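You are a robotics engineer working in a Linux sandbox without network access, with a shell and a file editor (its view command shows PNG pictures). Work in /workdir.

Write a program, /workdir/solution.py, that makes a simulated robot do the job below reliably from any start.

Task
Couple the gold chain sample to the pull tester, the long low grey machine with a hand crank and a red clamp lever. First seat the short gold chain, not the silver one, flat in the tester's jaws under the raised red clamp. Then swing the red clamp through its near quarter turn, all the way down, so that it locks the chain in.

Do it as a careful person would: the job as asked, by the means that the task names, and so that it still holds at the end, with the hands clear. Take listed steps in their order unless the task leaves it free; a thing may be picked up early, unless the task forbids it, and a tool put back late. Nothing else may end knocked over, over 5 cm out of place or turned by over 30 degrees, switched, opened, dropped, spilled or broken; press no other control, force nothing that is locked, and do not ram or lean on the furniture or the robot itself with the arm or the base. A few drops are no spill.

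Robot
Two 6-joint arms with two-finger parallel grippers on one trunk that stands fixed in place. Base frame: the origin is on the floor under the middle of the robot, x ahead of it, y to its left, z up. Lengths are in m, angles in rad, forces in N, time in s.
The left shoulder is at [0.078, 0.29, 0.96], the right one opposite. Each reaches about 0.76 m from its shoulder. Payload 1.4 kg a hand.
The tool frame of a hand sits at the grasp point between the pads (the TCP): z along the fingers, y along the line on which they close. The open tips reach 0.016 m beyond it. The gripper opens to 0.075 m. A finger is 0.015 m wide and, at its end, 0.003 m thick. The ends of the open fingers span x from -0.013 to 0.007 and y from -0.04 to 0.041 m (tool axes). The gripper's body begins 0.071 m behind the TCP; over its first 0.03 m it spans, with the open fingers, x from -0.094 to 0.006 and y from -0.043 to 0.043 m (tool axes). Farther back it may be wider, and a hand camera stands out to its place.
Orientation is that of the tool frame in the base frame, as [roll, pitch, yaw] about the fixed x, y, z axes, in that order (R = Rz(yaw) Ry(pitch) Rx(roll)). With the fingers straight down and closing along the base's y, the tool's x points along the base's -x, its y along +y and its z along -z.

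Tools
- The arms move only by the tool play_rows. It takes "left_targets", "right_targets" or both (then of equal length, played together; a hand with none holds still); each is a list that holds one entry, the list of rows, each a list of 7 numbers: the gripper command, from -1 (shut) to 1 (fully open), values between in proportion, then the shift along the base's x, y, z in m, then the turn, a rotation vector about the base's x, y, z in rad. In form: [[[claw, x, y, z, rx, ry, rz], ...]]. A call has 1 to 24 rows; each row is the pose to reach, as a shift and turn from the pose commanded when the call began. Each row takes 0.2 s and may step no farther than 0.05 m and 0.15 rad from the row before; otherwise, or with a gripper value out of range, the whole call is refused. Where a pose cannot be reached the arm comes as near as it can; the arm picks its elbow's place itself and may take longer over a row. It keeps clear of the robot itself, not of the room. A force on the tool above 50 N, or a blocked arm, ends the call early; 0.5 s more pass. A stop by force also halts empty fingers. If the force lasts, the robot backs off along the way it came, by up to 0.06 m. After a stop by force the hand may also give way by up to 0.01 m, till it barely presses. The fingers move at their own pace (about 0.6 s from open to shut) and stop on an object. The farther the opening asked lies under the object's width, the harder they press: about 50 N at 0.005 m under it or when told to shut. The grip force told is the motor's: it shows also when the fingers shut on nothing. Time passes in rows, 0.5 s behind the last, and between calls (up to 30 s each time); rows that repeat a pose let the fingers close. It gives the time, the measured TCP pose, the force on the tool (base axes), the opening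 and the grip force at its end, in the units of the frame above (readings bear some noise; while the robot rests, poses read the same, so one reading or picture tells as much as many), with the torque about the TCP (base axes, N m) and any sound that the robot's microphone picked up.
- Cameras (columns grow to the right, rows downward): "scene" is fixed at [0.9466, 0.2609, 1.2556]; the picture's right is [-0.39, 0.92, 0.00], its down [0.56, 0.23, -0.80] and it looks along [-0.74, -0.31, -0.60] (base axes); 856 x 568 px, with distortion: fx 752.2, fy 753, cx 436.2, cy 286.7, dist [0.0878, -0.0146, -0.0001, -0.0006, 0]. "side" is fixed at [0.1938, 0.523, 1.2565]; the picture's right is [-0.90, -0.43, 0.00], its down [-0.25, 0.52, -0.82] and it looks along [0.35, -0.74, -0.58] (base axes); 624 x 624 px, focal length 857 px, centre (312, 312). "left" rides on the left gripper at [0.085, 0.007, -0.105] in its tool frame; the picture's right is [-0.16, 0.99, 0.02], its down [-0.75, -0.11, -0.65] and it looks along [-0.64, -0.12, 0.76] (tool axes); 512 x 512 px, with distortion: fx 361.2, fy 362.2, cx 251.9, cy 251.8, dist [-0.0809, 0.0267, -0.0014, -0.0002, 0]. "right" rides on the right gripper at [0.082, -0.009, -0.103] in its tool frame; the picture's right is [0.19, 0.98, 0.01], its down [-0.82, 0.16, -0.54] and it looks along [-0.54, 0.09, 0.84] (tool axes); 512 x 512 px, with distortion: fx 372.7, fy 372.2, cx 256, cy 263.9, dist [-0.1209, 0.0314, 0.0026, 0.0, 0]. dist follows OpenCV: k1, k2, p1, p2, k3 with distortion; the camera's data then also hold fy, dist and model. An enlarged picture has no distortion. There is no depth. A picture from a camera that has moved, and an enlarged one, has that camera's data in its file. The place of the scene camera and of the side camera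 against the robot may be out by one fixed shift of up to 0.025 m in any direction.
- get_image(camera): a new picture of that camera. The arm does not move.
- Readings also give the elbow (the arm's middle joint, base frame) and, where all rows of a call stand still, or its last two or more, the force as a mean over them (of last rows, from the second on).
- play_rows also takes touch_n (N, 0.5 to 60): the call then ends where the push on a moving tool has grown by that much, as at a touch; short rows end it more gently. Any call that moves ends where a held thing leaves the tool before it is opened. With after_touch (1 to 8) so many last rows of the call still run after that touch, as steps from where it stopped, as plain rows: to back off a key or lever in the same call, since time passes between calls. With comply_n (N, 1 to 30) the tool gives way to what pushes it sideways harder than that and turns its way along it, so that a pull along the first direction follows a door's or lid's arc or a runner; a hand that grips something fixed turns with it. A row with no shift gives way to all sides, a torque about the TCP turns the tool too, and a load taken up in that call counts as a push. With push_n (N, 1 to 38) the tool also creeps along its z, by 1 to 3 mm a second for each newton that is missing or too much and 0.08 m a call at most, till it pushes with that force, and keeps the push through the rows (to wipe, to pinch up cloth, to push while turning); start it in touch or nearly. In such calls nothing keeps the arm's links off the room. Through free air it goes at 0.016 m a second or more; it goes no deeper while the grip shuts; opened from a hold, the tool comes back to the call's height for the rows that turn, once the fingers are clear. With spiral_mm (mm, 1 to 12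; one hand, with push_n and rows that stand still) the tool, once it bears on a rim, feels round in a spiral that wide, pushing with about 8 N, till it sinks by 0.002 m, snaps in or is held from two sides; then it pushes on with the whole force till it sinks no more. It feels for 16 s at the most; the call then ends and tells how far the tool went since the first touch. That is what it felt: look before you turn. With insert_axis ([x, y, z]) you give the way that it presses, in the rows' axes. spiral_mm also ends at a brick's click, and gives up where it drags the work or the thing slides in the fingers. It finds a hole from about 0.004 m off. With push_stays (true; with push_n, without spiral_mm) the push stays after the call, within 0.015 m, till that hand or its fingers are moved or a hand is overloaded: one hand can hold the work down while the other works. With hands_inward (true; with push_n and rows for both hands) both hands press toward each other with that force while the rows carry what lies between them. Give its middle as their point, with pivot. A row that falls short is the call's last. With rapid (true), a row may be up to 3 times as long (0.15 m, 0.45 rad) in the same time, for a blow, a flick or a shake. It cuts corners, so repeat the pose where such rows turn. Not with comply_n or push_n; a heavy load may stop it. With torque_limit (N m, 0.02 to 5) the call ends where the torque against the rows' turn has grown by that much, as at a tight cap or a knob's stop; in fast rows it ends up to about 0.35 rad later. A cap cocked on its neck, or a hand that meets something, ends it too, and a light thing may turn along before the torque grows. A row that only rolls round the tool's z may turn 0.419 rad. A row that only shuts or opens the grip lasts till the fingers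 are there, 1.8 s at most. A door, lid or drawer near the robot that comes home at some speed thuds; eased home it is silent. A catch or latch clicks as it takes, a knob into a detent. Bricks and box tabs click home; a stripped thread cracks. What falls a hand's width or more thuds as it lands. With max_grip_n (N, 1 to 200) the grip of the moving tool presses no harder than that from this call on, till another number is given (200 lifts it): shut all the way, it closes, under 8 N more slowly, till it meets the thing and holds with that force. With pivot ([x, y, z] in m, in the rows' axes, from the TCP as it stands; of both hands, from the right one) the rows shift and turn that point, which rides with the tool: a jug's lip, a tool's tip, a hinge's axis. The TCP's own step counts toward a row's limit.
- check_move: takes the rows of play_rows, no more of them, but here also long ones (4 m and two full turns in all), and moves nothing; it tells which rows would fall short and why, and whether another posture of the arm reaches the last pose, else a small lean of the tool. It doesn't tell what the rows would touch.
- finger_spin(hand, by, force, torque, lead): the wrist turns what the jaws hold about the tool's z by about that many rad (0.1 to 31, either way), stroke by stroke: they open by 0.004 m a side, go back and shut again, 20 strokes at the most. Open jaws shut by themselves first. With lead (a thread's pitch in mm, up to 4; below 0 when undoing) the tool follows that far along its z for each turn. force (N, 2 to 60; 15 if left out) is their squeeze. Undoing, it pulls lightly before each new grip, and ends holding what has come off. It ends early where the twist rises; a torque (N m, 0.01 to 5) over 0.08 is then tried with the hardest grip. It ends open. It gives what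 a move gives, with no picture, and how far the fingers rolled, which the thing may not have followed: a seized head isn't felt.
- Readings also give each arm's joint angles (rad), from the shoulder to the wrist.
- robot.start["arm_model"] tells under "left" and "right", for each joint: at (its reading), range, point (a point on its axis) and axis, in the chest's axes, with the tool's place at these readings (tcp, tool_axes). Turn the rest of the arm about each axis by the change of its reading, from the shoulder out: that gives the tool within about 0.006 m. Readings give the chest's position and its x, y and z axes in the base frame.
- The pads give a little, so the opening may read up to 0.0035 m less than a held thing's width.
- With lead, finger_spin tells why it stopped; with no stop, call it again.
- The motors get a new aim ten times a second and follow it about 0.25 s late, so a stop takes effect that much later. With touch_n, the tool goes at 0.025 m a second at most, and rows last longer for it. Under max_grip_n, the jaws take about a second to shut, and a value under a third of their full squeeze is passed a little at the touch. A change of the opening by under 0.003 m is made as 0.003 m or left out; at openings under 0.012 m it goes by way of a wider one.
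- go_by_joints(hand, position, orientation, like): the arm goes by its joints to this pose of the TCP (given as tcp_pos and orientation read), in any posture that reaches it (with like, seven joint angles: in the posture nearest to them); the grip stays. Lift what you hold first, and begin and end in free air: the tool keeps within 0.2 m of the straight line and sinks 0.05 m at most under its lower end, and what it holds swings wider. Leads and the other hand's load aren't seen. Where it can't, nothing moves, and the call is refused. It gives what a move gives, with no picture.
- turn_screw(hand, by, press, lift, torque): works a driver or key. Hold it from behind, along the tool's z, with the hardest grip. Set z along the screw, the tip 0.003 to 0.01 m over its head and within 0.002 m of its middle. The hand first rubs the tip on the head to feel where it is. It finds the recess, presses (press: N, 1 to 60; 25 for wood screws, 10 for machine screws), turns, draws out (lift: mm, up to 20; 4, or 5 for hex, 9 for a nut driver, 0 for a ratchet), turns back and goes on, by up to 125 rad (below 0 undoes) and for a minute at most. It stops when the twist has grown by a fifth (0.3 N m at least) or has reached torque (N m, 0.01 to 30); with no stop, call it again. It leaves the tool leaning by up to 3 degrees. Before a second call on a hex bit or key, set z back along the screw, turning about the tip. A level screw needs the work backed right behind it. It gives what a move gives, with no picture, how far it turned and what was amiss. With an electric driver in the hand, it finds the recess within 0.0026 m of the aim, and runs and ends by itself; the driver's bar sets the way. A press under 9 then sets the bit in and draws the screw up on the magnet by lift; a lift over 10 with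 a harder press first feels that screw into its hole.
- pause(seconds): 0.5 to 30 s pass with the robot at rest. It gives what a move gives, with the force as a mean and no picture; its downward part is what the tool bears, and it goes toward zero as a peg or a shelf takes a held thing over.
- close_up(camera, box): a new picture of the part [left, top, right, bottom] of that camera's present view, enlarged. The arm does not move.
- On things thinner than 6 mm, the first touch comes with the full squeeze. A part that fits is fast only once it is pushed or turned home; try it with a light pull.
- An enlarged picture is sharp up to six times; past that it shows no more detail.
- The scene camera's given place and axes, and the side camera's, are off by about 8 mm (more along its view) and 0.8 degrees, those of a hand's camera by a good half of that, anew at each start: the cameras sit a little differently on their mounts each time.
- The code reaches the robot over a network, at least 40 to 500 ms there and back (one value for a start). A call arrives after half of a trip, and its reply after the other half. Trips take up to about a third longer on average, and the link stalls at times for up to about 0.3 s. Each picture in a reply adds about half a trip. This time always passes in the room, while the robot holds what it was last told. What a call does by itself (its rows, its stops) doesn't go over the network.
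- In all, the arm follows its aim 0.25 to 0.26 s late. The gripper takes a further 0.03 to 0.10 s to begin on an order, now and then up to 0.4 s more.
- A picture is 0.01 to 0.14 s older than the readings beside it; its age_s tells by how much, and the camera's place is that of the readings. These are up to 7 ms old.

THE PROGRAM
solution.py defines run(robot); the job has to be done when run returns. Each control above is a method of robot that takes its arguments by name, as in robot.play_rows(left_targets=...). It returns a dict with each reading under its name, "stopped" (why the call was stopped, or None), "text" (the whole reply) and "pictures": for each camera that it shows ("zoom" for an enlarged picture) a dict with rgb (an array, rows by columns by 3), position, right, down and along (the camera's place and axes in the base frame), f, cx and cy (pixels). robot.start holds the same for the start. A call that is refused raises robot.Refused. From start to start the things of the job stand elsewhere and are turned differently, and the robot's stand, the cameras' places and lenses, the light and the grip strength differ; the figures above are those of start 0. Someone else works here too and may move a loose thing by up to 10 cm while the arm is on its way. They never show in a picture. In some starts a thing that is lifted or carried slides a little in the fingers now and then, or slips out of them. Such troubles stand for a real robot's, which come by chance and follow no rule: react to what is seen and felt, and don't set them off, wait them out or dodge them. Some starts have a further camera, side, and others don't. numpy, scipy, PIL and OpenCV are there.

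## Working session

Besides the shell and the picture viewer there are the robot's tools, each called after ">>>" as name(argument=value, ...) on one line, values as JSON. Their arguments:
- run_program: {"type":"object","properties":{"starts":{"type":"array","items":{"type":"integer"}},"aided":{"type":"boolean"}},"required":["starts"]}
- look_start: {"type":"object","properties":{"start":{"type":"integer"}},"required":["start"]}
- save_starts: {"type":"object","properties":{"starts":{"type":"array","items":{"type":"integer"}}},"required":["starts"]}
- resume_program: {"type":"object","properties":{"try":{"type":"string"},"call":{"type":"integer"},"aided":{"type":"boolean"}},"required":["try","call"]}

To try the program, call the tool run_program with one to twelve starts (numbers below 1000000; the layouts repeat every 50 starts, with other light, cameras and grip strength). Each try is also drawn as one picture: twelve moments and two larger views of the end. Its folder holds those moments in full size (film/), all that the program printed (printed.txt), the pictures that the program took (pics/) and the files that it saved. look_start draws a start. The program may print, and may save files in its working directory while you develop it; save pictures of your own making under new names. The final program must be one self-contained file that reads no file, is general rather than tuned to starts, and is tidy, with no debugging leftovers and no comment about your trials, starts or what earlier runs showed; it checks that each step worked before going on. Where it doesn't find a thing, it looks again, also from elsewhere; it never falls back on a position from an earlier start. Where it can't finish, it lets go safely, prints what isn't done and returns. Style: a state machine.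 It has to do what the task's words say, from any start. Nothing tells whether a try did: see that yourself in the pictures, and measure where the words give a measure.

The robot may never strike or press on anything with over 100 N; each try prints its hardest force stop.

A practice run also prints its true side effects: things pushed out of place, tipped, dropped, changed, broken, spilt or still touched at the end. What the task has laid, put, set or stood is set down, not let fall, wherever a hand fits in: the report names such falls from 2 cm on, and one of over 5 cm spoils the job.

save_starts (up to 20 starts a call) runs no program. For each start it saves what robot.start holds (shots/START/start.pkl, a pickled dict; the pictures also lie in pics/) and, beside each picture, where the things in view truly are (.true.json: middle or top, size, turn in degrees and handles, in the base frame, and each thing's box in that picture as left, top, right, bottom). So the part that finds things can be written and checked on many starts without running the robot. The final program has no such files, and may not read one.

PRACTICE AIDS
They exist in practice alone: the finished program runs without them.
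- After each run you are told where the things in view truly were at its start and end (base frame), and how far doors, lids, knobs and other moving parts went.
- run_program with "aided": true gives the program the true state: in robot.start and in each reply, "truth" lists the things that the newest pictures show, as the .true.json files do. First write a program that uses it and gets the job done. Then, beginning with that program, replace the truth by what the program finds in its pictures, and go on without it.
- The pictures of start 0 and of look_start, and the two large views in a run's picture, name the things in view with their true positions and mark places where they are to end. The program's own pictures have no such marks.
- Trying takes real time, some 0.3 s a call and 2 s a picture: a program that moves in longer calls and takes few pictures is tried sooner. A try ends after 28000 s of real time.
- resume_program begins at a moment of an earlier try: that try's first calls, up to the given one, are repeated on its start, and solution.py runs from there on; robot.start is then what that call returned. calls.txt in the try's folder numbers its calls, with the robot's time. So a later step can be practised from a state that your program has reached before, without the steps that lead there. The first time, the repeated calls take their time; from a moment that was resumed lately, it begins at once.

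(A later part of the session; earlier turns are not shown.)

View /workdir/dev/a.png

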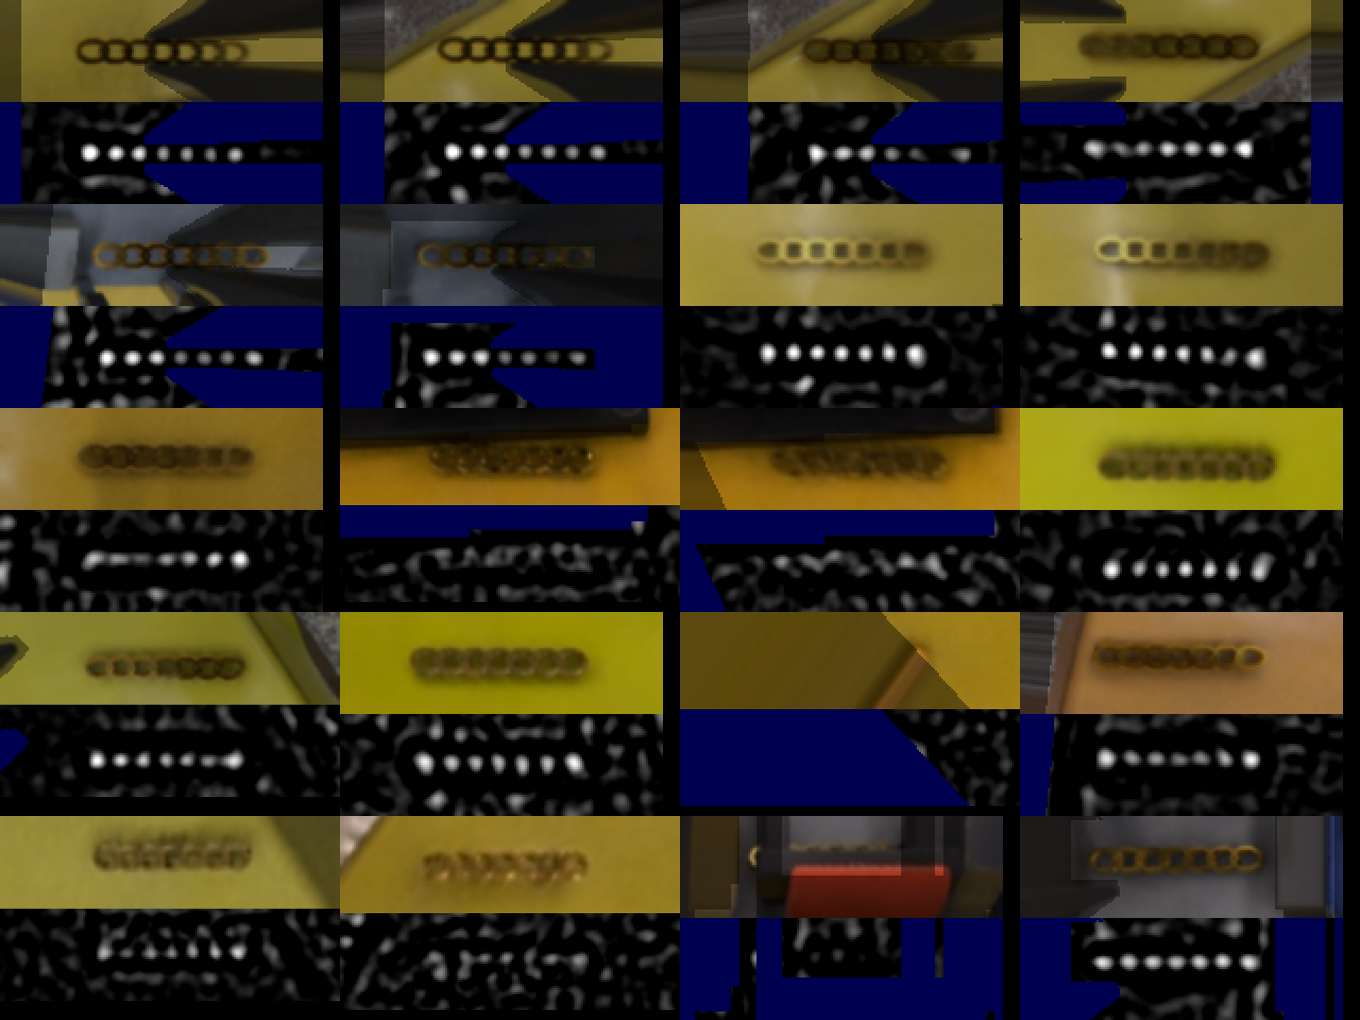

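```bash
cd /workdir && wc -l src/*.py && cat src/a_geometry.py src/b_tester.py src/c_arm.py
```

```text
  112 src/a_geometry.py
  191 src/b_tester.py
  187 src/c_arm.py
  140 src/d_scene.py
  122 src/e_chain.py
  132 src/f_pilot.py
  106 src/g_plan.py
  287 src/h_job.py
 1277 total
"""Seat the gold chain in the pull tester's jaws and swing the red clamp down on it.

The job is a state machine (class Job). All planning is done in the tester's frame: the origin
is the middle of the seat, x points away from the robot, y along the machine toward its gauge,
z up. Every picture is registered on a box model of the tester, which also calibrates the arms.
"""
import itertools
from collections import namedtuple

import cv2
import numpy as np
from scipy.spatial.transform import Rotation

MM = 0.001
DEG = np.pi / 180
X, Y, Z = np.eye(3)


# ---------------------------------------------------------------------------- poses and cameras

def pose(shift=(0, 0, 0), turn=(0, 0, 0)):
    """4 x 4 pose (or a stack of them) from a shift and a rotation vector."""
    shift, turn = np.broadcast_arrays(np.asarray(shift, float), np.asarray(turn, float))
    out = np.zeros(shift.shape[:-1] + (4, 4))
    out[..., :3, :3] = Rotation.from_rotvec(turn.copy()).as_matrix()
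    out[..., :3, 3] = shift
    out[..., 3, 3] = 1
    return out


def turned(axis, angle):
    return pose(turn=np.multiply.outer(angle, axis))


def turn_of(frame):
    return Rotation.from_matrix(frame[..., :3, :3]).as_rotvec()


def inverse(frame):
    return np.linalg.inv(frame)


def carry(frame, points):
    """Points given in a frame (or in each of a stack of frames), seen from outside it."""
    points = np.asarray(points, float)
    origin = frame[..., :3, 3] if points.ndim == 1 else frame[..., None, :3, 3]
    return points @ np.swapaxes(frame[..., :3, :3], -1, -2) + origin


def difference(goal, start):
    """Shift and turn, in the outer axes, that lead from one pose to another."""
    return np.concatenate([goal[..., :3, 3] - start[..., :3, 3], turn_of(goal @ inverse(start))], -1)


def advanced(start, step):
    """The pose that a shift and turn, in the outer axes, lead to."""
    out = pose(turn=step[..., 3:]) @ start
    out[..., :3, 3] = start[..., :3, 3] + step[..., :3]
    return out


def length(vectors):
    return np.linalg.norm(vectors, axis=-1)


def unit(vectors):
    return vectors / np.maximum(length(vectors), 1e-12)[..., None]


def grid(*values):
    return np.array(list(itertools.product(*values)), float)


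def sample(image, pixels, border=cv2.BORDER_REPLICATE):
    """Values of a picture at a two-dimensional array of pixel positions."""
    return cv2.remap(image, np.clip(pixels, -9999, 9999).astype(np.float32), None,
                     cv2.INTER_LINEAR, borderMode=border)


def log_colour(rgb):
    return np.log(np.asarray(rgb, np.float32) + 15)


class View:
    """One picture with its lens."""

    def __init__(self, picture):
        self.rgb = np.ascontiguousarray(picture["rgb"], np.uint8)
        self.focal = np.array([picture["f"], picture.get("fy", picture["f"])], float)
        self.centre = np.array([picture["cx"], picture["cy"]]) - 0.5
        self.dist = np.array(picture.get("dist", np.zeros(5)), float)
        axes = np.array([picture["right"], picture["down"], picture["along"]], float).T
        self.told = pose(picture["position"], turn_of(axes))  # base frame, as reported
        self.pose = None                                      # tester frame, once registered
        self.clear = np.ones(self.rgb.shape[:2], np.float32)  # 0 where the fingers are
        self.arm = None                                       # the arm that the camera rides on
        self.locked = False                                   # whether the tester's model fitted

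    def project(self, points, frame=None):
        """Pixels of points, for the camera at the given pose (by default its registered one)."""
        local = carry(inverse(self.pose if frame is None else frame), points)
        depth = np.maximum(local[..., 2], 1e-4)
        x, y = local[..., 0] / depth, local[..., 1] / depth
        k1, k2, p1, p2 = self.dist[:4]
        r2 = np.minimum(x * x + y * y, 2.0)
        gain = 1 + r2 * (k1 + r2 * k2) + 2 * np.clip(p1 * y + p2 * x, -0.1, 0.1)
        return np.stack([x * gain + p2 * r2, y * gain + p1 * r2], -1) * self.focal + self.centre

    def shows(self, pixels):
        return sample(self.clear, pixels, cv2.BORDER_CONSTANT) > 0.99


# ---------------------------------------------------------------------------- the tester's shape

BLACK, GREY, STEEL = (40, 40, 40), (105, 110, 115), (120, 116, 110)
BLUE, WHITE, RED, BENCH = (35, 80, 160), (190, 195, 175), (190, 45, 50), (190, 145, 40)

# Rounded boxes in mm at scale 1: x range, y range, z range, radius of the edges, colour.
FIXED_PARTS = {
    "plate": (-56.8, 62.2, -210.2, 210.2, -48.6, -40.6, 0.8, BLACK),
    "bed": (-37.4, 42.6, -185.7, 185.7, -40.3, 0.2, 3.3, GREY),
    "gauge": (-32.6, 37.9, 70.4, 180.6, 0.8, 45.7, 9.2, BLUE),
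    "headstock": (-32.3, 37.6, -183.2, -148.0, 0.2, 71.1, 3.1, GREY),
    "fixed jaw": (-22.2, 27.5, 47.7, 68.3, 0.6, 20.2, 0.6, STEEL),
    "moving jaw": (-22.1, 27.3, -74.4, -50.3, 0.3, 37.0, 1.3, STEEL),
    "left post": (30.5, 42.5, 29.8, 40.4, -0.5, 23.4, 2.2, STEEL),
    "right post": (30.5, 42.5, -40.4, -29.8, -0.5, 23.4, 2.2, STEEL),
    "label": (-38.1, -38.0, -70.4, 70.4, -31.7, -8.9, 0.0, WHITE),
    "display": (-16.6, 5.8, 105.2, 165.7, 47.9, 48.0, 0.0, WHITE),
    "bezel": (-20.0, 9.4, 101.6, 169.2, 45.9, 47.5, 0.0, BLACK),
    "switch plate": (-4.2, 29.5, 74.5, 96.2, 46.1, 47.0, 0.0, BLACK),
    "switch": (0.0, 26.0, 78.0, 92.0, 48.2, 57.0, 2.0, RED),
    "spindle": (-2.5, 7.5, -148.0, -74.4, 24.0, 34.0, 4.9, STEEL),
    "crank": (-10.0, 16.0, -252.0, -183.2, -14.0, 61.0, 6.0, BLACK),
    "left bolt": (-53.0, -37.0, 190.0, 206.0, -40.6, -33.0, 3.0, STEEL),
    "right bolt": (-53.0, -37.0, -206.0, -190.0, -40.6, -33.0, 3.0, STEEL),
}
# The clamp's parts, measured from its hinge with the clamp shut.
CLAMP_PARTS = {
    "left bar": (-58.6, -9.9, 27.8, 38.6, -10.0, 0.6, 0.2, BLACK),
    "right bar": (-58.6, -9.9, -38.6, -27.8, -10.0, 0.6, 0.2, BLACK),
    "cross bar": (-67.9, -56.7, -42.2, 42.2, 0.0, 7.6, 1.3, BLACK),
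    "stem": (-80.0, -66.0, -5.0, 5.0, 2.0, 9.0, 1.5, BLACK),
    "handle": (-91.0, -77.6, -30.0, 30.0, 7.2, 20.6, 6.7, RED),
}
ROUGH_PARTS = ("switch", "spindle", "crank", "left bolt", "right bolt", "stem")  # edges unused
PART_NAMES = list(FIXED_PARTS) + list(CLAMP_PARTS)
HINGE = np.array([37.1, 0.0, 16.1]) * MM
HANDLE = np.array([-84.3, 0.0, 13.9]) * MM
HANDLE_LENGTH = 60 * MM
CLAMP_RAISED = 80 * DEG
CHAIN_SIZE = np.array([82.0, 13.0, 6.0]) * MM
LINK_PITCH = 11 * MM


class Tester:
    """The tester's boxes at a horizontal scale, a vertical scale and an angle of the clamp."""

    def __init__(self, wide, tall, clamp):
        parts = list(FIXED_PARTS.values()) + list(CLAMP_PARTS.values())
        sizes = np.array([part[:7] for part in parts]) * MM
        self.scale = np.array([wide, wide, tall])
        self.low, self.high = sizes[:, 0:6:2] * self.scale, sizes[:, 1:6:2] * self.scale
        self.radius = sizes[:, 6] * (wide + tall) / 2
        self.colours = log_colour([part[7] for part in parts] + [BENCH])
        self.frames = np.array([np.eye(4)] * len(FIXED_PARTS) + [self.hinge(clamp)] * len(CLAMP_PARTS))
        self.bench = self.low[PART_NAMES.index("plate"), 2]
        self.ledge = self.high[PART_NAMES.index("plate"), 2]
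        self.chain = CHAIN_SIZE * self.scale

    def hinge(self, angle):
        return pose(HINGE * self.scale) @ turned(Y, angle)

    def handle(self, angle):
        return carry(self.hinge(angle), HANDLE * self.scale)

    def clamp_angle(self, handle):
        """The clamp's angle with its handle at a point."""
        now, shut = handle - HINGE * self.scale, HANDLE * self.scale
        return np.arctan2(now[2], -now[0]) - np.arctan2(shut[2], -shut[0])

    def level(self, point):
        """Height of the bench, the base plate or the bed, whichever lies under a point."""
        under = ((self.low[:2] < point) & (point < self.high[:2]))[:, :2].all(1)
        return self.high[:2, 2][under].max(initial=self.bench)

    def cast(self, eye, points):
        """For each part and point: how far (1 = at the point) the line of sight gets into it."""
        turns = self.frames[:, :3, :3]
        start = (eye - self.frames[:, None, :3, 3]) @ turns
        way = (points - eye) @ turns
        way[np.abs(way) < 1e-9] = 1e-9
        trim = 0.15 * self.radius[:, None]
        a = ((self.low + trim)[:, None] - start) / way
        b = ((self.high - trim)[:, None] - start) / way
        enter, leave = np.minimum(a, b).max(-1), np.maximum(a, b).min(-1)
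        return np.where((enter <= leave) & (enter > 0), enter, np.inf)

    def distance(self, points):
        """Distance of points from the nearest part or the bench; negative inside."""
        nearest = points[..., 2] - self.bench
        fixed, swung = (np.moveaxis(carry(inverse(self.frames[i]), points), -1, 0).copy() for i in (0, -1))
        for i, (low, high) in enumerate(zip(self.low, self.high)):
            out = [np.maximum(a - along, along - b)
                   for a, b, along in zip(low, high, fixed if i < len(FIXED_PARTS) else swung)]
            outside = np.sqrt(sum(np.maximum(side, 0) ** 2 for side in out))
            nearest = np.minimum(nearest, outside + np.minimum(np.max(out, 0), 0))
        return nearest

    def outline(self, view):
        """Samples of the parts' visible outlines, as a dict of arrays; None if there are few."""
        eye = view.pose[:3, 3]
        used = [i for i, name in enumerate(PART_NAMES) if name not in ROUGH_PARTS]
        part, axis, first, second = grid(used, range(3), (-1, 1), (-1, 1)).astype(int).T
        along = np.eye(3)[axis]
        side = np.roll(along, 1, 1) * first[:, None] + np.roll(along, 2, 1) * second[:, None]
        half = (self.high - self.low)[part] / 2 - self.radius[part, None]
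        middle = (self.high + self.low)[part] / 2 + side * half
        sight = middle - carry(inverse(self.frames), eye)[part]
        outward = unit(np.cross(along, sight))
        outward *= np.sign((outward * side).sum(1))[:, None]
        span = 2 * (half * along).sum(1)
        count = np.clip(span * view.focal[0] / length(sight) / 7, 2, 40).astype(int)
        count *= (outward * side >= 0).all(1) & (span > 6 * MM)

        edge = np.repeat(np.arange(len(count)), count)
        share = np.concatenate([(np.arange(n) + 0.5) / n - 0.5 for n in count if n])
        part = part[edge]
        local = (middle[edge] + outward[edge] * self.radius[part, None]
                 + along[edge] * (span[edge] * share)[:, None])
        turns, origins = self.frames[part, :3, :3], self.frames[part, :3, 3]
        along, outward, points, heights = (np.einsum("nij,nj->ni", turns, v)
                                           for v in (along[edge], outward[edge], local, local * Z))
        points, heights = points + origins, heights + origins * Z

        depth = np.maximum((points - eye) @ view.pose[:3, 2], 1e-3)
        step = np.maximum(1.5 * depth / view.focal[0], 0.6 * MM + 0.3 * self.radius[part])
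        step = step[:, None] * outward
        inside, outside = self.cast(eye, points - step), self.cast(eye, points + step)
        own = (part, np.arange(len(part)))
        inside[own], outside[own] = np.minimum(inside[own], 1), np.inf
        behind = np.where(np.isfinite(outside.min(0)), outside.argmin(0), -1)
        pixels = view.project(points)
        seen = ((depth > 0.03) & view.shows(pixels[None])[0] & (inside.argmin(0) == part)
                & (outside.min(0) > 1 - 12 * MM / depth))
        if seen.sum() < 10:
            return None
        normals = unit(view.project(points + along * 1e-4) - pixels)[:, ::-1] * [1, -1]
        normals *= np.sign(((view.project(points + step) - pixels) * normals).sum(1))[:, None]
        found = dict(part=part, pixels=pixels, normals=normals,
                     per_wide=(points - heights) / self.scale[0], per_tall=heights / self.scale[2],
                     contrast=self.colours[behind] - self.colours[part])
        return {name: values[seen] for name, values in found.items()}


def find_edges(view, outline, reach):
    """For each outline sample: how far along its normal the picture's edge lies, and a weight."""
    image = cv2.GaussianBlur(log_colour(view.rgb), (0, 0), max(0.7, reach / 12))
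    pixels, normals, contrast = outline["pixels"], outline["normals"], outline["contrast"]
    stride = 0.5 if reach < 5 else 1.0
    steps = np.arange(-reach - 2 * stride, reach + 2.1 * stride, stride)
    line = pixels[:, None] + steps[:, None] * normals[:, None]
    tangents = (normals[:, ::-1] * [1, -1])[:, None]
    profile = np.mean([sample(image, line + k * tangents) for k in (-2, 0, 2)], 0)
    slope = np.gradient(profile, stride, axis=1)
    signed = length(contrast) > 0.5
    score = np.where(signed[:, None], (slope * unit(contrast)[:, None]).sum(2), length(slope))
    before, here, after = score[:, :-2], score[:, 1:-1], score[:, 2:]
    peaks = here * ((here >= before) & (here > after)) * np.exp(-0.5 * (steps[1:-1] / reach) ** 2)
    peaks *= view.shows(line[:, 1:-1])
    best = (np.arange(len(peaks)), peaks.argmax(1))
    curve = np.minimum(before[best] - 2 * here[best] + after[best], -1e-6)
    offset = steps[1:-1][best[1]] + stride * np.clip((before[best] - after[best]) / (2 * curve), -1, 1)
    weight = np.clip(peaks[best] / 0.15, 0, 1) * (peaks[best] > 0.03) * np.where(signed, 1, 0.5)
    return offset, weight


def edges_met(view, outline):
    """Which outline samples lie on an edge of the picture."""
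    offset, weight = find_edges(view, outline, 3)
    return (weight > 0) & (np.abs(offset) < 1.3)


def gauge_sightings(view):
    """Pixel and apparent size of each blue blob that frames a pale display."""
    hsv = cv2.cvtColor(cv2.GaussianBlur(view.rgb, (0, 0), 0.8), cv2.COLOR_RGB2HSV)
    blue = cv2.inRange(hsv, (98, 100, 30), (124, 255, 255))
    blue = cv2.morphologyEx(blue, cv2.MORPH_OPEN, np.ones((2, 2), np.uint8))
    found = []
    for contour in cv2.findContours(blue, cv2.RETR_EXTERNAL, cv2.CHAIN_APPROX_SIMPLE)[0]:
        if cv2.contourArea(contour) < 150:
            continue
        hull = cv2.fillConvexPoly(np.zeros_like(blue), cv2.convexHull(contour), 1) > 0
        green = view.rgb[..., 1]
        pale = hull & (hsv[..., 1] < 90) & (green > 1.5 * np.median(green[hull & (blue > 0)]))
        count, _, stats, centres = cv2.connectedComponentsWithStats(pale.astype(np.uint8))
        if count > 1:
            largest = 1 + stats[1:, cv2.CC_STAT_AREA].argmax()
            if 0.03 < stats[largest, cv2.CC_STAT_AREA] / hull.sum() < 0.3:
                found.append((centres[largest], np.sqrt(hull.sum())))
    return sorted(found, key=lambda sighting: -sighting[1])[:3]


# ---------------------------------------------------------------------------- the arms

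FULL_OPENING = 75 * MM
FINGERTIP = np.array([1.0, 0.0, 16.0]) * MM  # tool frame, midway between the tips
DOWNWARD = turned(Y, np.pi)
MOVING_JOINTS = [0, 1, 3, 4, 5, 6]
# A finger in the tool frame, in mm: z, its thickness there, and x of its slanted edge.
FINGER = np.array([(-58, 24.0, -88), (-50, 24.0, -70), (-30, 15.6, -45), (-20, 11.2, -35),
                   (-10, 7.5, -26), (0, 5.7, -17.5), (13, 3.3, -6), (16, 2.0, -3)]) * MM
FINGER_BACK = 6 * MM  # x of its straight edge


def tilted(angle):
    """The fingers pointing down and, by this angle, ahead."""
    return turned(Y, -angle) @ DOWNWARD


def finger_section(z):
    return np.interp(z, FINGER[:, 0], FINGER[:, 1]), np.interp(z, FINGER[:, 0], FINGER[:, 2])


def both_fingers(points, opening):
    """Points of one finger, measured from its pad, placed on each of the two."""
    points = np.asarray(points) + Y * opening / 2
    return np.array([points, points * [1, -1, 1]])


def hand_spheres(opening):
    """Centres and radii of spheres that cover the hand, all but the ends of its fingers."""
    finger = []
    for z in np.arange(-58, 3, 12) * MM:
        thick, slant = finger_section(z)
        finger += [(x, thick - 2 * MM, z) for x in np.linspace(slant, FINGER_BACK, 4)]
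    groups = [(both_fingers(finger, opening).reshape(-1, 3), 2),
              (grid(np.linspace(-86, -2, 6), (-38, 0, 38), (-76, -92)) * MM, 9),
              (grid([-42], [0], (-120, -150)) * MM, 36),
              (grid([-42], [0], (-190, -240)) * MM, 55),
              (grid((20, 45, 70), [0], [-120]) * MM, 12),
              (grid([93], [0], [-117]) * MM, 27)]
    return (np.concatenate([centres for centres, _ in groups]),
            np.concatenate([np.full(len(centres), radius * MM) for centres, radius in groups]))


class Arm:
    """One arm as its motors know it: kinematics, readings, rows and the camera on its hand."""

    def __init__(self, robot, hand):
        self.robot, self.hand = robot, hand
        self.side = 1 if hand == "left" else -1
        model = robot.start["arm_model"][hand]
        chest = np.array(robot.start["chest position"])
        self.home_joints = np.array(model["at"])[MOVING_JOINTS]
        self.limits = np.array(model["range"])[MOVING_JOINTS].T
        self.points = np.array(model["point"])[MOVING_JOINTS] + chest
        self.axes = unit(np.array(model["axis"])[MOVING_JOINTS])
        self.home = pose(model["tcp"] + chest, turn_of(np.array(model["tool_axes"]).T))
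        self.clicks = 0
        self.read(robot.start)
        self.command = self.pose.copy()
        self.asked_opening = self.opening
        self.finger_views = []
        self.camera_error = np.zeros(3)
        self.view = self.mount = None

    def read(self, reply):
        turn = Rotation.from_euler("xyz", reply[self.hand + "_orientation"]).as_rotvec()
        self.pose = pose(reply[self.hand + "_tcp_pos"], turn)
        self.joints = np.array(reply[self.hand + "_joint angles"])[MOVING_JOINTS]
        self.opening = reply[self.hand + "_opening"]
        self.force = np.array(reply[self.hand + "_force"])
        self.clicks += any(line.startswith("heard") and "click" in line
                           for line in reply.get("text", "").splitlines())

    def forward(self, joints):
        """Tool pose at the given joint angles."""
        out = np.eye(4)
        for i, (point, axis) in enumerate(zip(self.points, self.axes)):
            out = out @ pose(point) @ turned(axis, joints[..., i] - self.home_joints[i]) @ pose(-point)
        return out @ self.home

    def solve(self, tool):
        """Joint angles (elbow up) of tool poses, and whether the arm is long enough for them."""
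        base, shoulder, elbow, wrist, _, roll = self.points
        roll_axis = self.axes[5]
        knuckle = roll + roll_axis * ((self.points[4] - roll) @ roll_axis)
        upper, fore, link = length(np.diff([shoulder, elbow, wrist, knuckle], axis=0))

        def angles(frame):
            way = carry(frame @ inverse(self.home), knuckle) - base
            heading = np.arctan2(way[..., 1], way[..., 0])
            local = (turned(Z, -heading) @ frame @ DOWNWARD)[..., :3, :3]
            pitch = np.arctan2(local[..., 0, 2], local[..., 2, 2])
            sway = -np.arcsin(np.clip(local[..., 1, 2], -1, 1))
            spin = np.arctan2(local[..., 1, 0], local[..., 1, 1])
            out = length(way[..., :2]) - length((shoulder - base)[:2]) + link * np.sin(pitch)
            up = way[..., 2] - (shoulder - base)[2] + link * np.cos(pitch)
            cosine = (out ** 2 + up ** 2 - upper ** 2 - fore ** 2) / (2 * upper * fore)
            bend = np.arccos(np.clip(cosine, -1, 1))
            lean = np.arctan2(out, up) - np.arctan2(fore * np.sin(bend), upper + fore * np.cos(bend))
            return np.stack([heading, lean, bend, pitch - lean - bend, sway, spin], -1)

        ahead = np.cross(self.axes[3], wrist - knuckle)
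        signs = np.sign([self.axes[0, 2], 1, 1, 1, self.axes[4] @ ahead, -roll_axis @ self.home[:3, 2]])
        wanted = angles(tool)
        return self.home_joints + signs * (wanted - angles(self.home)), wanted[..., 2]

    def allows(self, joints, bend, spare):
        """Whether postures keep so many rad from the joints' ends and from a straight elbow."""
        within = (joints > self.limits[0] + spare) & (joints < self.limits[1] - spare)
        return within.all(-1) & (bend > 0.15 + 3 * spare)

    def play(self, poses, opening=None, **options):
        """Command these tool poses, one a row. False if the arm was stopped or fell short."""
        if opening is not None:
            self.asked_opening = opening
        claw = float(np.clip(2 * self.asked_opening / FULL_OPENING - 1, -1, 1))
        for first in range(0, len(poses), 20):
            batch = np.array(poses[first:first + 20])
            rows = [[claw] + row for row in difference(batch, self.command).tolist()]
            reply = self.robot.play_rows(**{self.hand + "_targets": [rows]}, **options)
            self.read(reply)
            if reply["stopped"] or "out of reach" in reply["text"]:
                self.command = self.pose.copy()
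                return False
            self.command = batch[-1]
        return True

    def sweep(self, postures, stride, opening=None, **options):
        """Go through these postures, in rows of even length."""
        joints = np.vstack([self.solve(self.command)[0], postures])
        poses = self.forward(joints)
        steps = difference(poses[1:], poses[:-1])
        way = np.r_[0, np.maximum(length(steps[:, :3]) / stride, length(steps[:, 3:]) / 0.1).cumsum()]
        marks = np.linspace(0, way[-1], int(way[-1]) + 2)[1:]
        rows = np.stack([np.interp(marks, way, joint) for joint in joints.T], 1)
        return self.play(self.forward(rows), opening, **options)

    def swing(self, goal, stride=0.04, **options):
        """Go to a pose in the base frame, all joints turning evenly."""
        return self.sweep(np.linspace(*self.solve(np.array([self.command, goal]))[0], 20), stride, **options)

    def set_fingers(self, opening, **options):
        if opening != self.asked_opening:
            self.play([self.command] * 3, opening, **options)

    def adopt(self, picture):
        """A view of this hand's camera, with the camera placed by the fingers that it sees."""
        view = View(picture)
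        view.arm = self
        told = inverse(self.pose) @ view.told
        if self.opening > 0.03 and len(self.finger_views) < 6:
            self.finger_views.append((view, told, self.opening))
            self.locate_camera()
        self.view, self.mount = view, pose(self.camera_error) @ told
        finger = [(x, y, z) for z, thick, slant in FINGER for y in (0, thick) for x in (FINGER_BACK, slant)]
        body = grid((-90, 8), (-55, 55), (-58, -95)) * MM
        for points in [*both_fingers(finger, self.opening), body]:
            corners = view.project(points, self.mount).round().astype(np.int32)
            cv2.fillConvexPoly(view.clear, cv2.convexHull(corners), 0)
        view.clear = cv2.erode(view.clear, np.ones((7, 7), np.uint8))
        return view

    def locate_camera(self):
        """Find the shift of the camera that lays the fingers' outline on their edges."""
        heights = np.linspace(-28, 13, 12) * MM
        thick, slant = finger_section(heights)
        outer = np.c_[np.full(12, FINGER_BACK), thick, heights]
        inner = np.c_[slant, np.zeros(12), heights][7:]
        end = grid([5.5], (0.6, 1.1, 1.6), [16]) * MM
        outward = np.array([Y] * len(outer) + [-Y] * len(inner) + [Z] * len(end))
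        edge = np.concatenate([outer, inner, end])
        shift = np.zeros(3)
        for stride, count in ((1.5 * MM, 11), (0.5 * MM, 4), (0.15 * MM, 4)):
            shifts = shift + grid(*[np.arange(-count, count + 1) * stride] * 3)
            score = 0
            for view, told, opening in self.finger_views:
                image = cv2.GaussianBlur(log_colour(view.rgb.max(2)), (0, 0), max(0.7, stride / MM))
                out, inside = (
                    sample(image, view.project(
                        both_fingers(edge + sign * max(stride, 0.5 * MM) * outward, opening)
                        .reshape(-1, 3) - shifts[:, None], told))
                    for sign in (1, -1))
                score = score + np.tanh(1.5 * (out - inside)).sum(1)
            shift = shifts[score.argmax()]
        self.camera_error = shift
```

```bash
cd /workdir && cat src/d_scene.py src/e_chain.py
```

```text
# ---------------------------------------------------------------------------- registration

class Scene:
    """Kalman filter over the tester's place and size and the errors of the arms' readings."""

    # State: the tester's position, heading and two scales; for each arm six joint offsets and
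    # an offset of the hand; and the slack that only the newest picture's camera has.
    ARM = {"left": slice(6, 18), "right": slice(18, 30)}
    SLACK = slice(30, 36)
    TESTER_SPREAD = [0.3, 0.3, 0.3, 10 * DEG, 0.07, 0.08]
    ARM_SPREAD = [0.7 * DEG] * 3 + [2 * DEG, 2 * DEG, 3 * DEG] + [2.5 * MM] * 3 + [0.7 * DEG] * 3
    HAND_SLACK = [1.5 * MM] * 3 + [0.35 * DEG] * 3
    FIXED_SLACK = [20 * MM] * 3 + [1 * DEG] * 3

    def __init__(self):
        self.state = np.zeros(36)
        self.state[4:6] = 1
        self.cover = np.diag(np.square(self.TESTER_SPREAD + 2 * self.ARM_SPREAD + self.HAND_SLACK))
        self.cover[4, 5] = self.cover[5, 4] = 0.7 * self.TESTER_SPREAD[4] * self.TESTER_SPREAD[5]
        self.slack = {hand: np.zeros(6) for hand in self.ARM}
        self.clamp = CLAMP_RAISED
        self.found = False

    @property
    def tester(self):
        return Tester(*self.state[4:6], self.clamp)

    def frame(self, state=None):
        """The tester's frame in the base frame."""
        state = self.state if state is None else state
        return pose(state[..., :3]) @ turned(Z, state[..., 3])

    def hand(self, arm, state=None):
        """Where the tool truly is, in the tester's frame."""
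        slack = self.slack[arm.hand] if state is None else state[..., self.SLACK]
        state = self.state if state is None else state
        errors = state[..., self.ARM[arm.hand]]
        bent = arm.forward(arm.joints + errors[..., :6]) @ inverse(arm.forward(arm.joints))
        offset = errors[..., 6:] + slack
        return inverse(self.frame(state)) @ bent @ arm.pose @ pose(offset[..., :3], offset[..., 3:])

    def joints(self, arm, tool, spare=0.06):
        """Joint readings that truly put the tool at these poses, and whether they can be had."""
        errors = self.state[self.ARM[arm.hand]]
        offset = errors[6:] + self.slack[arm.hand]
        joints, bend = arm.solve(self.frame() @ tool @ inverse(pose(offset[:3], offset[3:])))
        return joints - errors[:6], arm.allows(joints - errors[:6], bend, spare)

    def camera(self, view, state):
        if view.arm:
            return self.hand(view.arm, state) @ view.arm.mount
        slack = state[..., self.SLACK]
        return inverse(self.frame(state)) @ view.told @ pose(slack[..., :3], slack[..., 3:])

    def fit(self, view, prior, guess, reach):
        """Pull the model onto a view's edges: share and number of edges met, state, covariance."""
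        prior, state = np.r_[prior[:30], np.zeros(6)], np.r_[guess[:30], np.zeros(6)]
        cover = np.zeros((36, 36))
        cover[:30, :30] = self.cover[:30, :30]
        cover[30:, 30:] = np.diag(np.square(self.HAND_SLACK if view.arm else self.FIXED_SLACK))
        information = known = inverse(cover)
        for radius in [r for r in (45, 30, 20, 14, 9, 6, 4, 3, 3) if r <= reach] + [0]:
            view.pose = self.camera(view, state)
            outline = Tester(*state[4:6], self.clamp).outline(view)
            if outline is None or np.abs(state[4:6] - 1).max() > 0.3:
                return 0.0, 0, prior, cover
            if not radius:
                met = edges_met(view, outline)
                return met.mean(), met.sum(), state, inverse(information)
            offset, weight = find_edges(view, outline, radius)
            for softness in (2, 3, 5):
                trials = state + np.vstack([np.zeros(36), 1e-5 * np.eye(36)])
                points = (trials[:, 4, None, None] * outline["per_wide"]
                          + trials[:, 5, None, None] * outline["per_tall"])
                moved = view.project(points, self.camera(view, trials)) - outline["pixels"]
                misses = (moved * outline["normals"]).sum(2) - offset
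                slopes = (misses[1:] - misses[0]) / 1e-5
                spread = max(1.0, radius / softness)
                trust = weight / (1 + (misses[0] / spread) ** 2) ** 2 / (2.5 * spread) ** 2
                information = known + (slopes * trust) @ slopes.T
                state -= np.linalg.solve(information,
                                         slopes @ (trust * misses[0]) + known @ (state - prior))

    def accept(self, view, fits, least_share, least_count):
        """Take over the best of some fits, if it is good enough, and place the view by it."""
        share, count, state, cover = max(fits, key=lambda fit: fit[0] * fit[1])
        view.locked = share >= least_share and count >= least_count
        if view.locked:
            self.state, self.cover = state, cover
        else:
            self.state[self.SLACK] = 0
        if view.arm:
            self.slack[view.arm.hand] = self.state[self.SLACK].copy()
        view.pose = self.camera(view, self.state)
        return view.locked

    def place(self, view):
        self.found |= self.register(view) if self.found else self.discover(view)

    def register(self, view):
        """Place a view against the tester, whose place is roughly known."""
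        doubt = np.sqrt(self.cover[4, 4])  # a larger tester farther off looks the same
        sizes = (0, -0.6, 0.6, -1.2, 1.2, -1.8, 1.8) if doubt > 0.03 else [0]
        fits = []
        for reach, size in grid((14, 30, 45, 6), sizes):
            fits.append(self.fit(view, self.state, self.state + size * self.cover[4] / doubt, reach))
            if fits[-1][0] > 0.8:
                break
        return self.accept(view, fits, 0.6, 50)

    def discover(self, view):
        """Look for the tester in a view with no idea of its place, beginning at its blue gauge."""
        fits = []
        for pixel, size in gauge_sightings(view):
            sight = np.r_[(pixel - view.centre) / view.focal, 1] * view.focal[0] / size
            for heading, gauge_size in grid(np.array([0, -9, 9, -20, 20]) * DEG, (0.096, 0.085, 0.108)):
                guess = self.state.copy()
                display = carry(turned(Z, heading), np.reshape(FIXED_PARTS["display"][:6], (3, 2)).mean(1) * MM)
                guess[:4] = [*(carry(view.told, sight * gauge_size) - display), heading]
                fits.append(self.fit(view, guess, guess, max(14, 0.4 * size)))
                if fits[-1][0] > 0.75 and fits[-1][1] > 150:
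                    return self.accept(view, fits[-1:], 0.75, 150)
        return bool(fits) and self.accept(view, fits, 0.65, 120)



    def read_clamp(self, view):
        """Find the clamp's angle in a registered view. False if it does not show."""
        def agreement(angle):
            outline = Tester(*self.state[4:6], angle).outline(view)
            if outline is None:
                return 0
            met = edges_met(view, outline)[outline["part"] >= len(FIXED_PARTS)]
            return met.sum() / (len(met) + 10)

        angle = max(np.arange(0, 91, 1.5) * DEG, key=agreement)
        if not view.locked or agreement(angle) < 0.45:
            return False
        self.clamp = angle
        return True


# ---------------------------------------------------------------------------- finding the chain

ANY_HEADING = np.arange(0, 180, 10) * DEG


def disc(size):
    return cv2.getStructuringElement(cv2.MORPH_ELLIPSE, (size, size))


def chain_zones(offsets):
    """Soft masks of a chain's body and of a rim round it, at offsets (mm along + 1j * across)."""
    half_length, half_width = CHAIN_SIZE[:2] / MM / 2
    past_end = np.maximum(np.abs(offsets.real) - half_length + half_width, 0)
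    beyond = np.hypot(past_end, offsets.imag) - half_width
    body = np.clip(0.5 - beyond / 2, 0, 1)
    return body, (1 - body) * np.clip(7 - beyond, 0, 1)


class TopView:
    """A view redrawn as from straight above a plane, at one pixel to a mm of the chain."""

    def __init__(self, view, tester, plane, reach):
        self.plane, self.pixel = plane, MM * tester.scale[0]
        self.middle = (np.broadcast_to(reach, 2) / self.pixel / 4).round().astype(int) * 4
        columns, rows = np.meshgrid(*[np.arange(-half, half) for half in self.middle])
        self.points = carry(plane, np.dstack([columns, rows, 0 * rows]) * self.pixel)
        pixels = view.project(self.points)
        coarse, eye = self.points[2::4, 2::4], view.pose[:3, 3]
        free = tester.cast(eye, coarse.reshape(-1, 3)).min(0).reshape(coarse.shape[:2]) > 1
        detail = view.focal[0] * MM * ((eye - coarse) @ plane[:3, 2]) / length(eye - coarse) ** 2
        self.seen = view.shows(pixels) * np.kron(free & (detail > 0.3), np.ones((4, 4), np.float32))
        self.colour = cv2.GaussianBlur(sample(log_colour(view.rgb), pixels), (0, 0), 0.7)
        self.warmth = self.colour[..., 0] - self.colour[..., 2]

        # Texture is the contrast of details no wider than a link; plain faces and edges have none.
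        layers, hidden = np.dstack([self.colour[..., 0], self.warmth]), 9 * (1 - self.seen[..., None])
        closed = cv2.erode(cv2.dilate(layers - hidden, disc(11)), disc(11))
        opened = cv2.dilate(cv2.erode(layers + hidden, disc(11)), disc(11))
        self.texture = ((closed - opened) * np.float32([1, 0.7])).max(2) * self.seen

    def bars(self, headings, count=8):
        """Middles (column + 1j * row) and headings of warm, textured bars of a chain's size."""
        warm = (self.warmth > 0.3) & (self.colour[..., 0] > self.colour[..., 1] - 0.15)
        busy = self.texture ** 2 / (self.texture ** 2 + 0.15 ** 2) * cv2.dilate(warm * self.seen, disc(9))
        small = cv2.resize(np.dstack([busy, self.seen]), None, fx=0.5, fy=0.5, interpolation=cv2.INTER_AREA)
        offsets = np.add.outer(1j * np.arange(-48, 49, 2), np.arange(-48, 49, 2))
        scores = []
        for heading in headings:
            body, rim = (cv2.filter2D(small, -1, zone / zone.sum(), borderType=cv2.BORDER_CONSTANT)
                         for zone in chain_zones(offsets * np.exp(-1j * heading)))
            scores.append(body[..., 0] - 1.2 * rim[..., 0] / np.maximum(rim[..., 1], 0.2))
        best = np.max(scores, 0)
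        for _ in range(count):
            _, score, _, (column, row) = cv2.minMaxLoc(best)
            if score < 0.1:
                return
            heading = headings[np.argmax([layer[row, column] for layer in scores])]
            yield 2 * column + 2j * row, heading
            cv2.ellipse(best, (column, row), (35, 12), heading / DEG, 0, 360, 0, -1)

    def gold_chains(self, headings=ANY_HEADING, least_shown=0.75):
        found = [Sighting(self, *bar) for bar in self.bars(headings)]
        return [bar for bar in found if bar.shown >= least_shown and bar.is_chain and bar.is_gold]

    def bare_spots(self, radius):
        """Points of the plane, 2 cm apart, with nothing but plain bench within a radius."""
        plain = (self.seen > 0) & (self.texture < 0.15)
        hue = self.colour[..., 0] - self.colour[..., 1]
        warm = plain & (self.warmth > 0.3) & (hue > -0.15)
        bare = cv2.morphologyEx(np.uint8(warm), cv2.MORPH_CLOSE, disc(7))
        room = cv2.distanceTransform(np.pad(bare, 1), cv2.DIST_L2, 3)[1:-1, 1:-1] * self.pixel
        return self.points[::20, ::20][room[::20, ::20] > radius]


class Sighting:
    """A bar of a top view, fitted closely and tested for links and colour."""

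    OFFSETS = np.add.outer(1j * np.arange(-13, 14), np.arange(-48, 49))
    BODY, RIM = chain_zones(OFFSETS)
    CORE = (np.abs(OFFSETS.imag) <= 4) & (np.abs(OFFSETS.real) <= 38)

    def __init__(self, top, middle, heading):
        for stride in (2.0, 0.7, 0.3):
            level = max(0.02, np.percentile(self.strips(top.texture, middle, heading)[0, self.CORE], 60))
            votes = np.clip(top.texture / level - 0.35, -0.25, 0.25) * top.seen
            along, across, turn = grid(range(-4, 5), range(-2, 3), range(-2, 3)).T * stride
            middles, headings = middle + (along + 1j * across) * np.exp(1j * heading), heading + 1.5 * DEG * turn
            best = (self.strips(votes, middles, headings) * self.BODY).sum((1, 2)).argmax()
            middle, heading = middles[best], headings[best]
        spot = (np.array([middle.real, middle.imag]) - top.middle) * top.pixel
        self.pose = top.plane @ pose([*spot, 0], heading * Z)

        texture, seen, red, warmth = (self.strips(image, middle, heading)[0]
                                      for image in (top.texture, top.seen, top.colour[..., 0], top.warmth))
        seen = seen > 0.9
        core, rim = self.CORE & seen, (self.RIM > 0.9) & seen
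        self.shown = core.sum() / self.CORE.sum() * rim.any()
        if not self.shown:
            return
        clutter = np.minimum(texture[rim] / level, 1).mean()
        rhythm = max(self.link_contrast(layer, core) for layer in (red, warmth)) / level
        filled = (texture[core] > 0.3 * level).mean()
        self.merit = rhythm - clutter
        self.is_chain = level > 0.08 and filled > 0.85 and rhythm > 0.2 and self.merit > 0.03
        ground = np.median(warmth[rim])
        links = max(np.percentile(warmth[core], (25, 75)), key=lambda tint: abs(tint - ground))
        self.is_gold = links > max(0.3, 0.38 * ground)

    def strips(self, image, middles, headings):
        spots = np.reshape(middles, (-1, 1)) + np.outer(np.exp(1j * headings), self.OFFSETS)
        values = sample(np.float32(image), np.dstack([spots.real, spots.imag]), cv2.BORDER_CONSTANT)
        return values.reshape((-1,) + self.OFFSETS.shape)

    @staticmethod
    def link_contrast(layer, core):
        """How much more a strip differs from itself half a link on than a whole link on."""
        pitch = round(LINK_PITCH / MM)
        pairs = core[:, pitch:] & core[:, :-pitch]
        half, whole = ((np.roll(layer, -lag, 1) - layer)[:, :-pitch][pairs] ** 2 for lag in (pitch // 2, pitch))
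        return np.sqrt(max((half - whole).sum(), 0) / max(pairs.sum(), 1))
```

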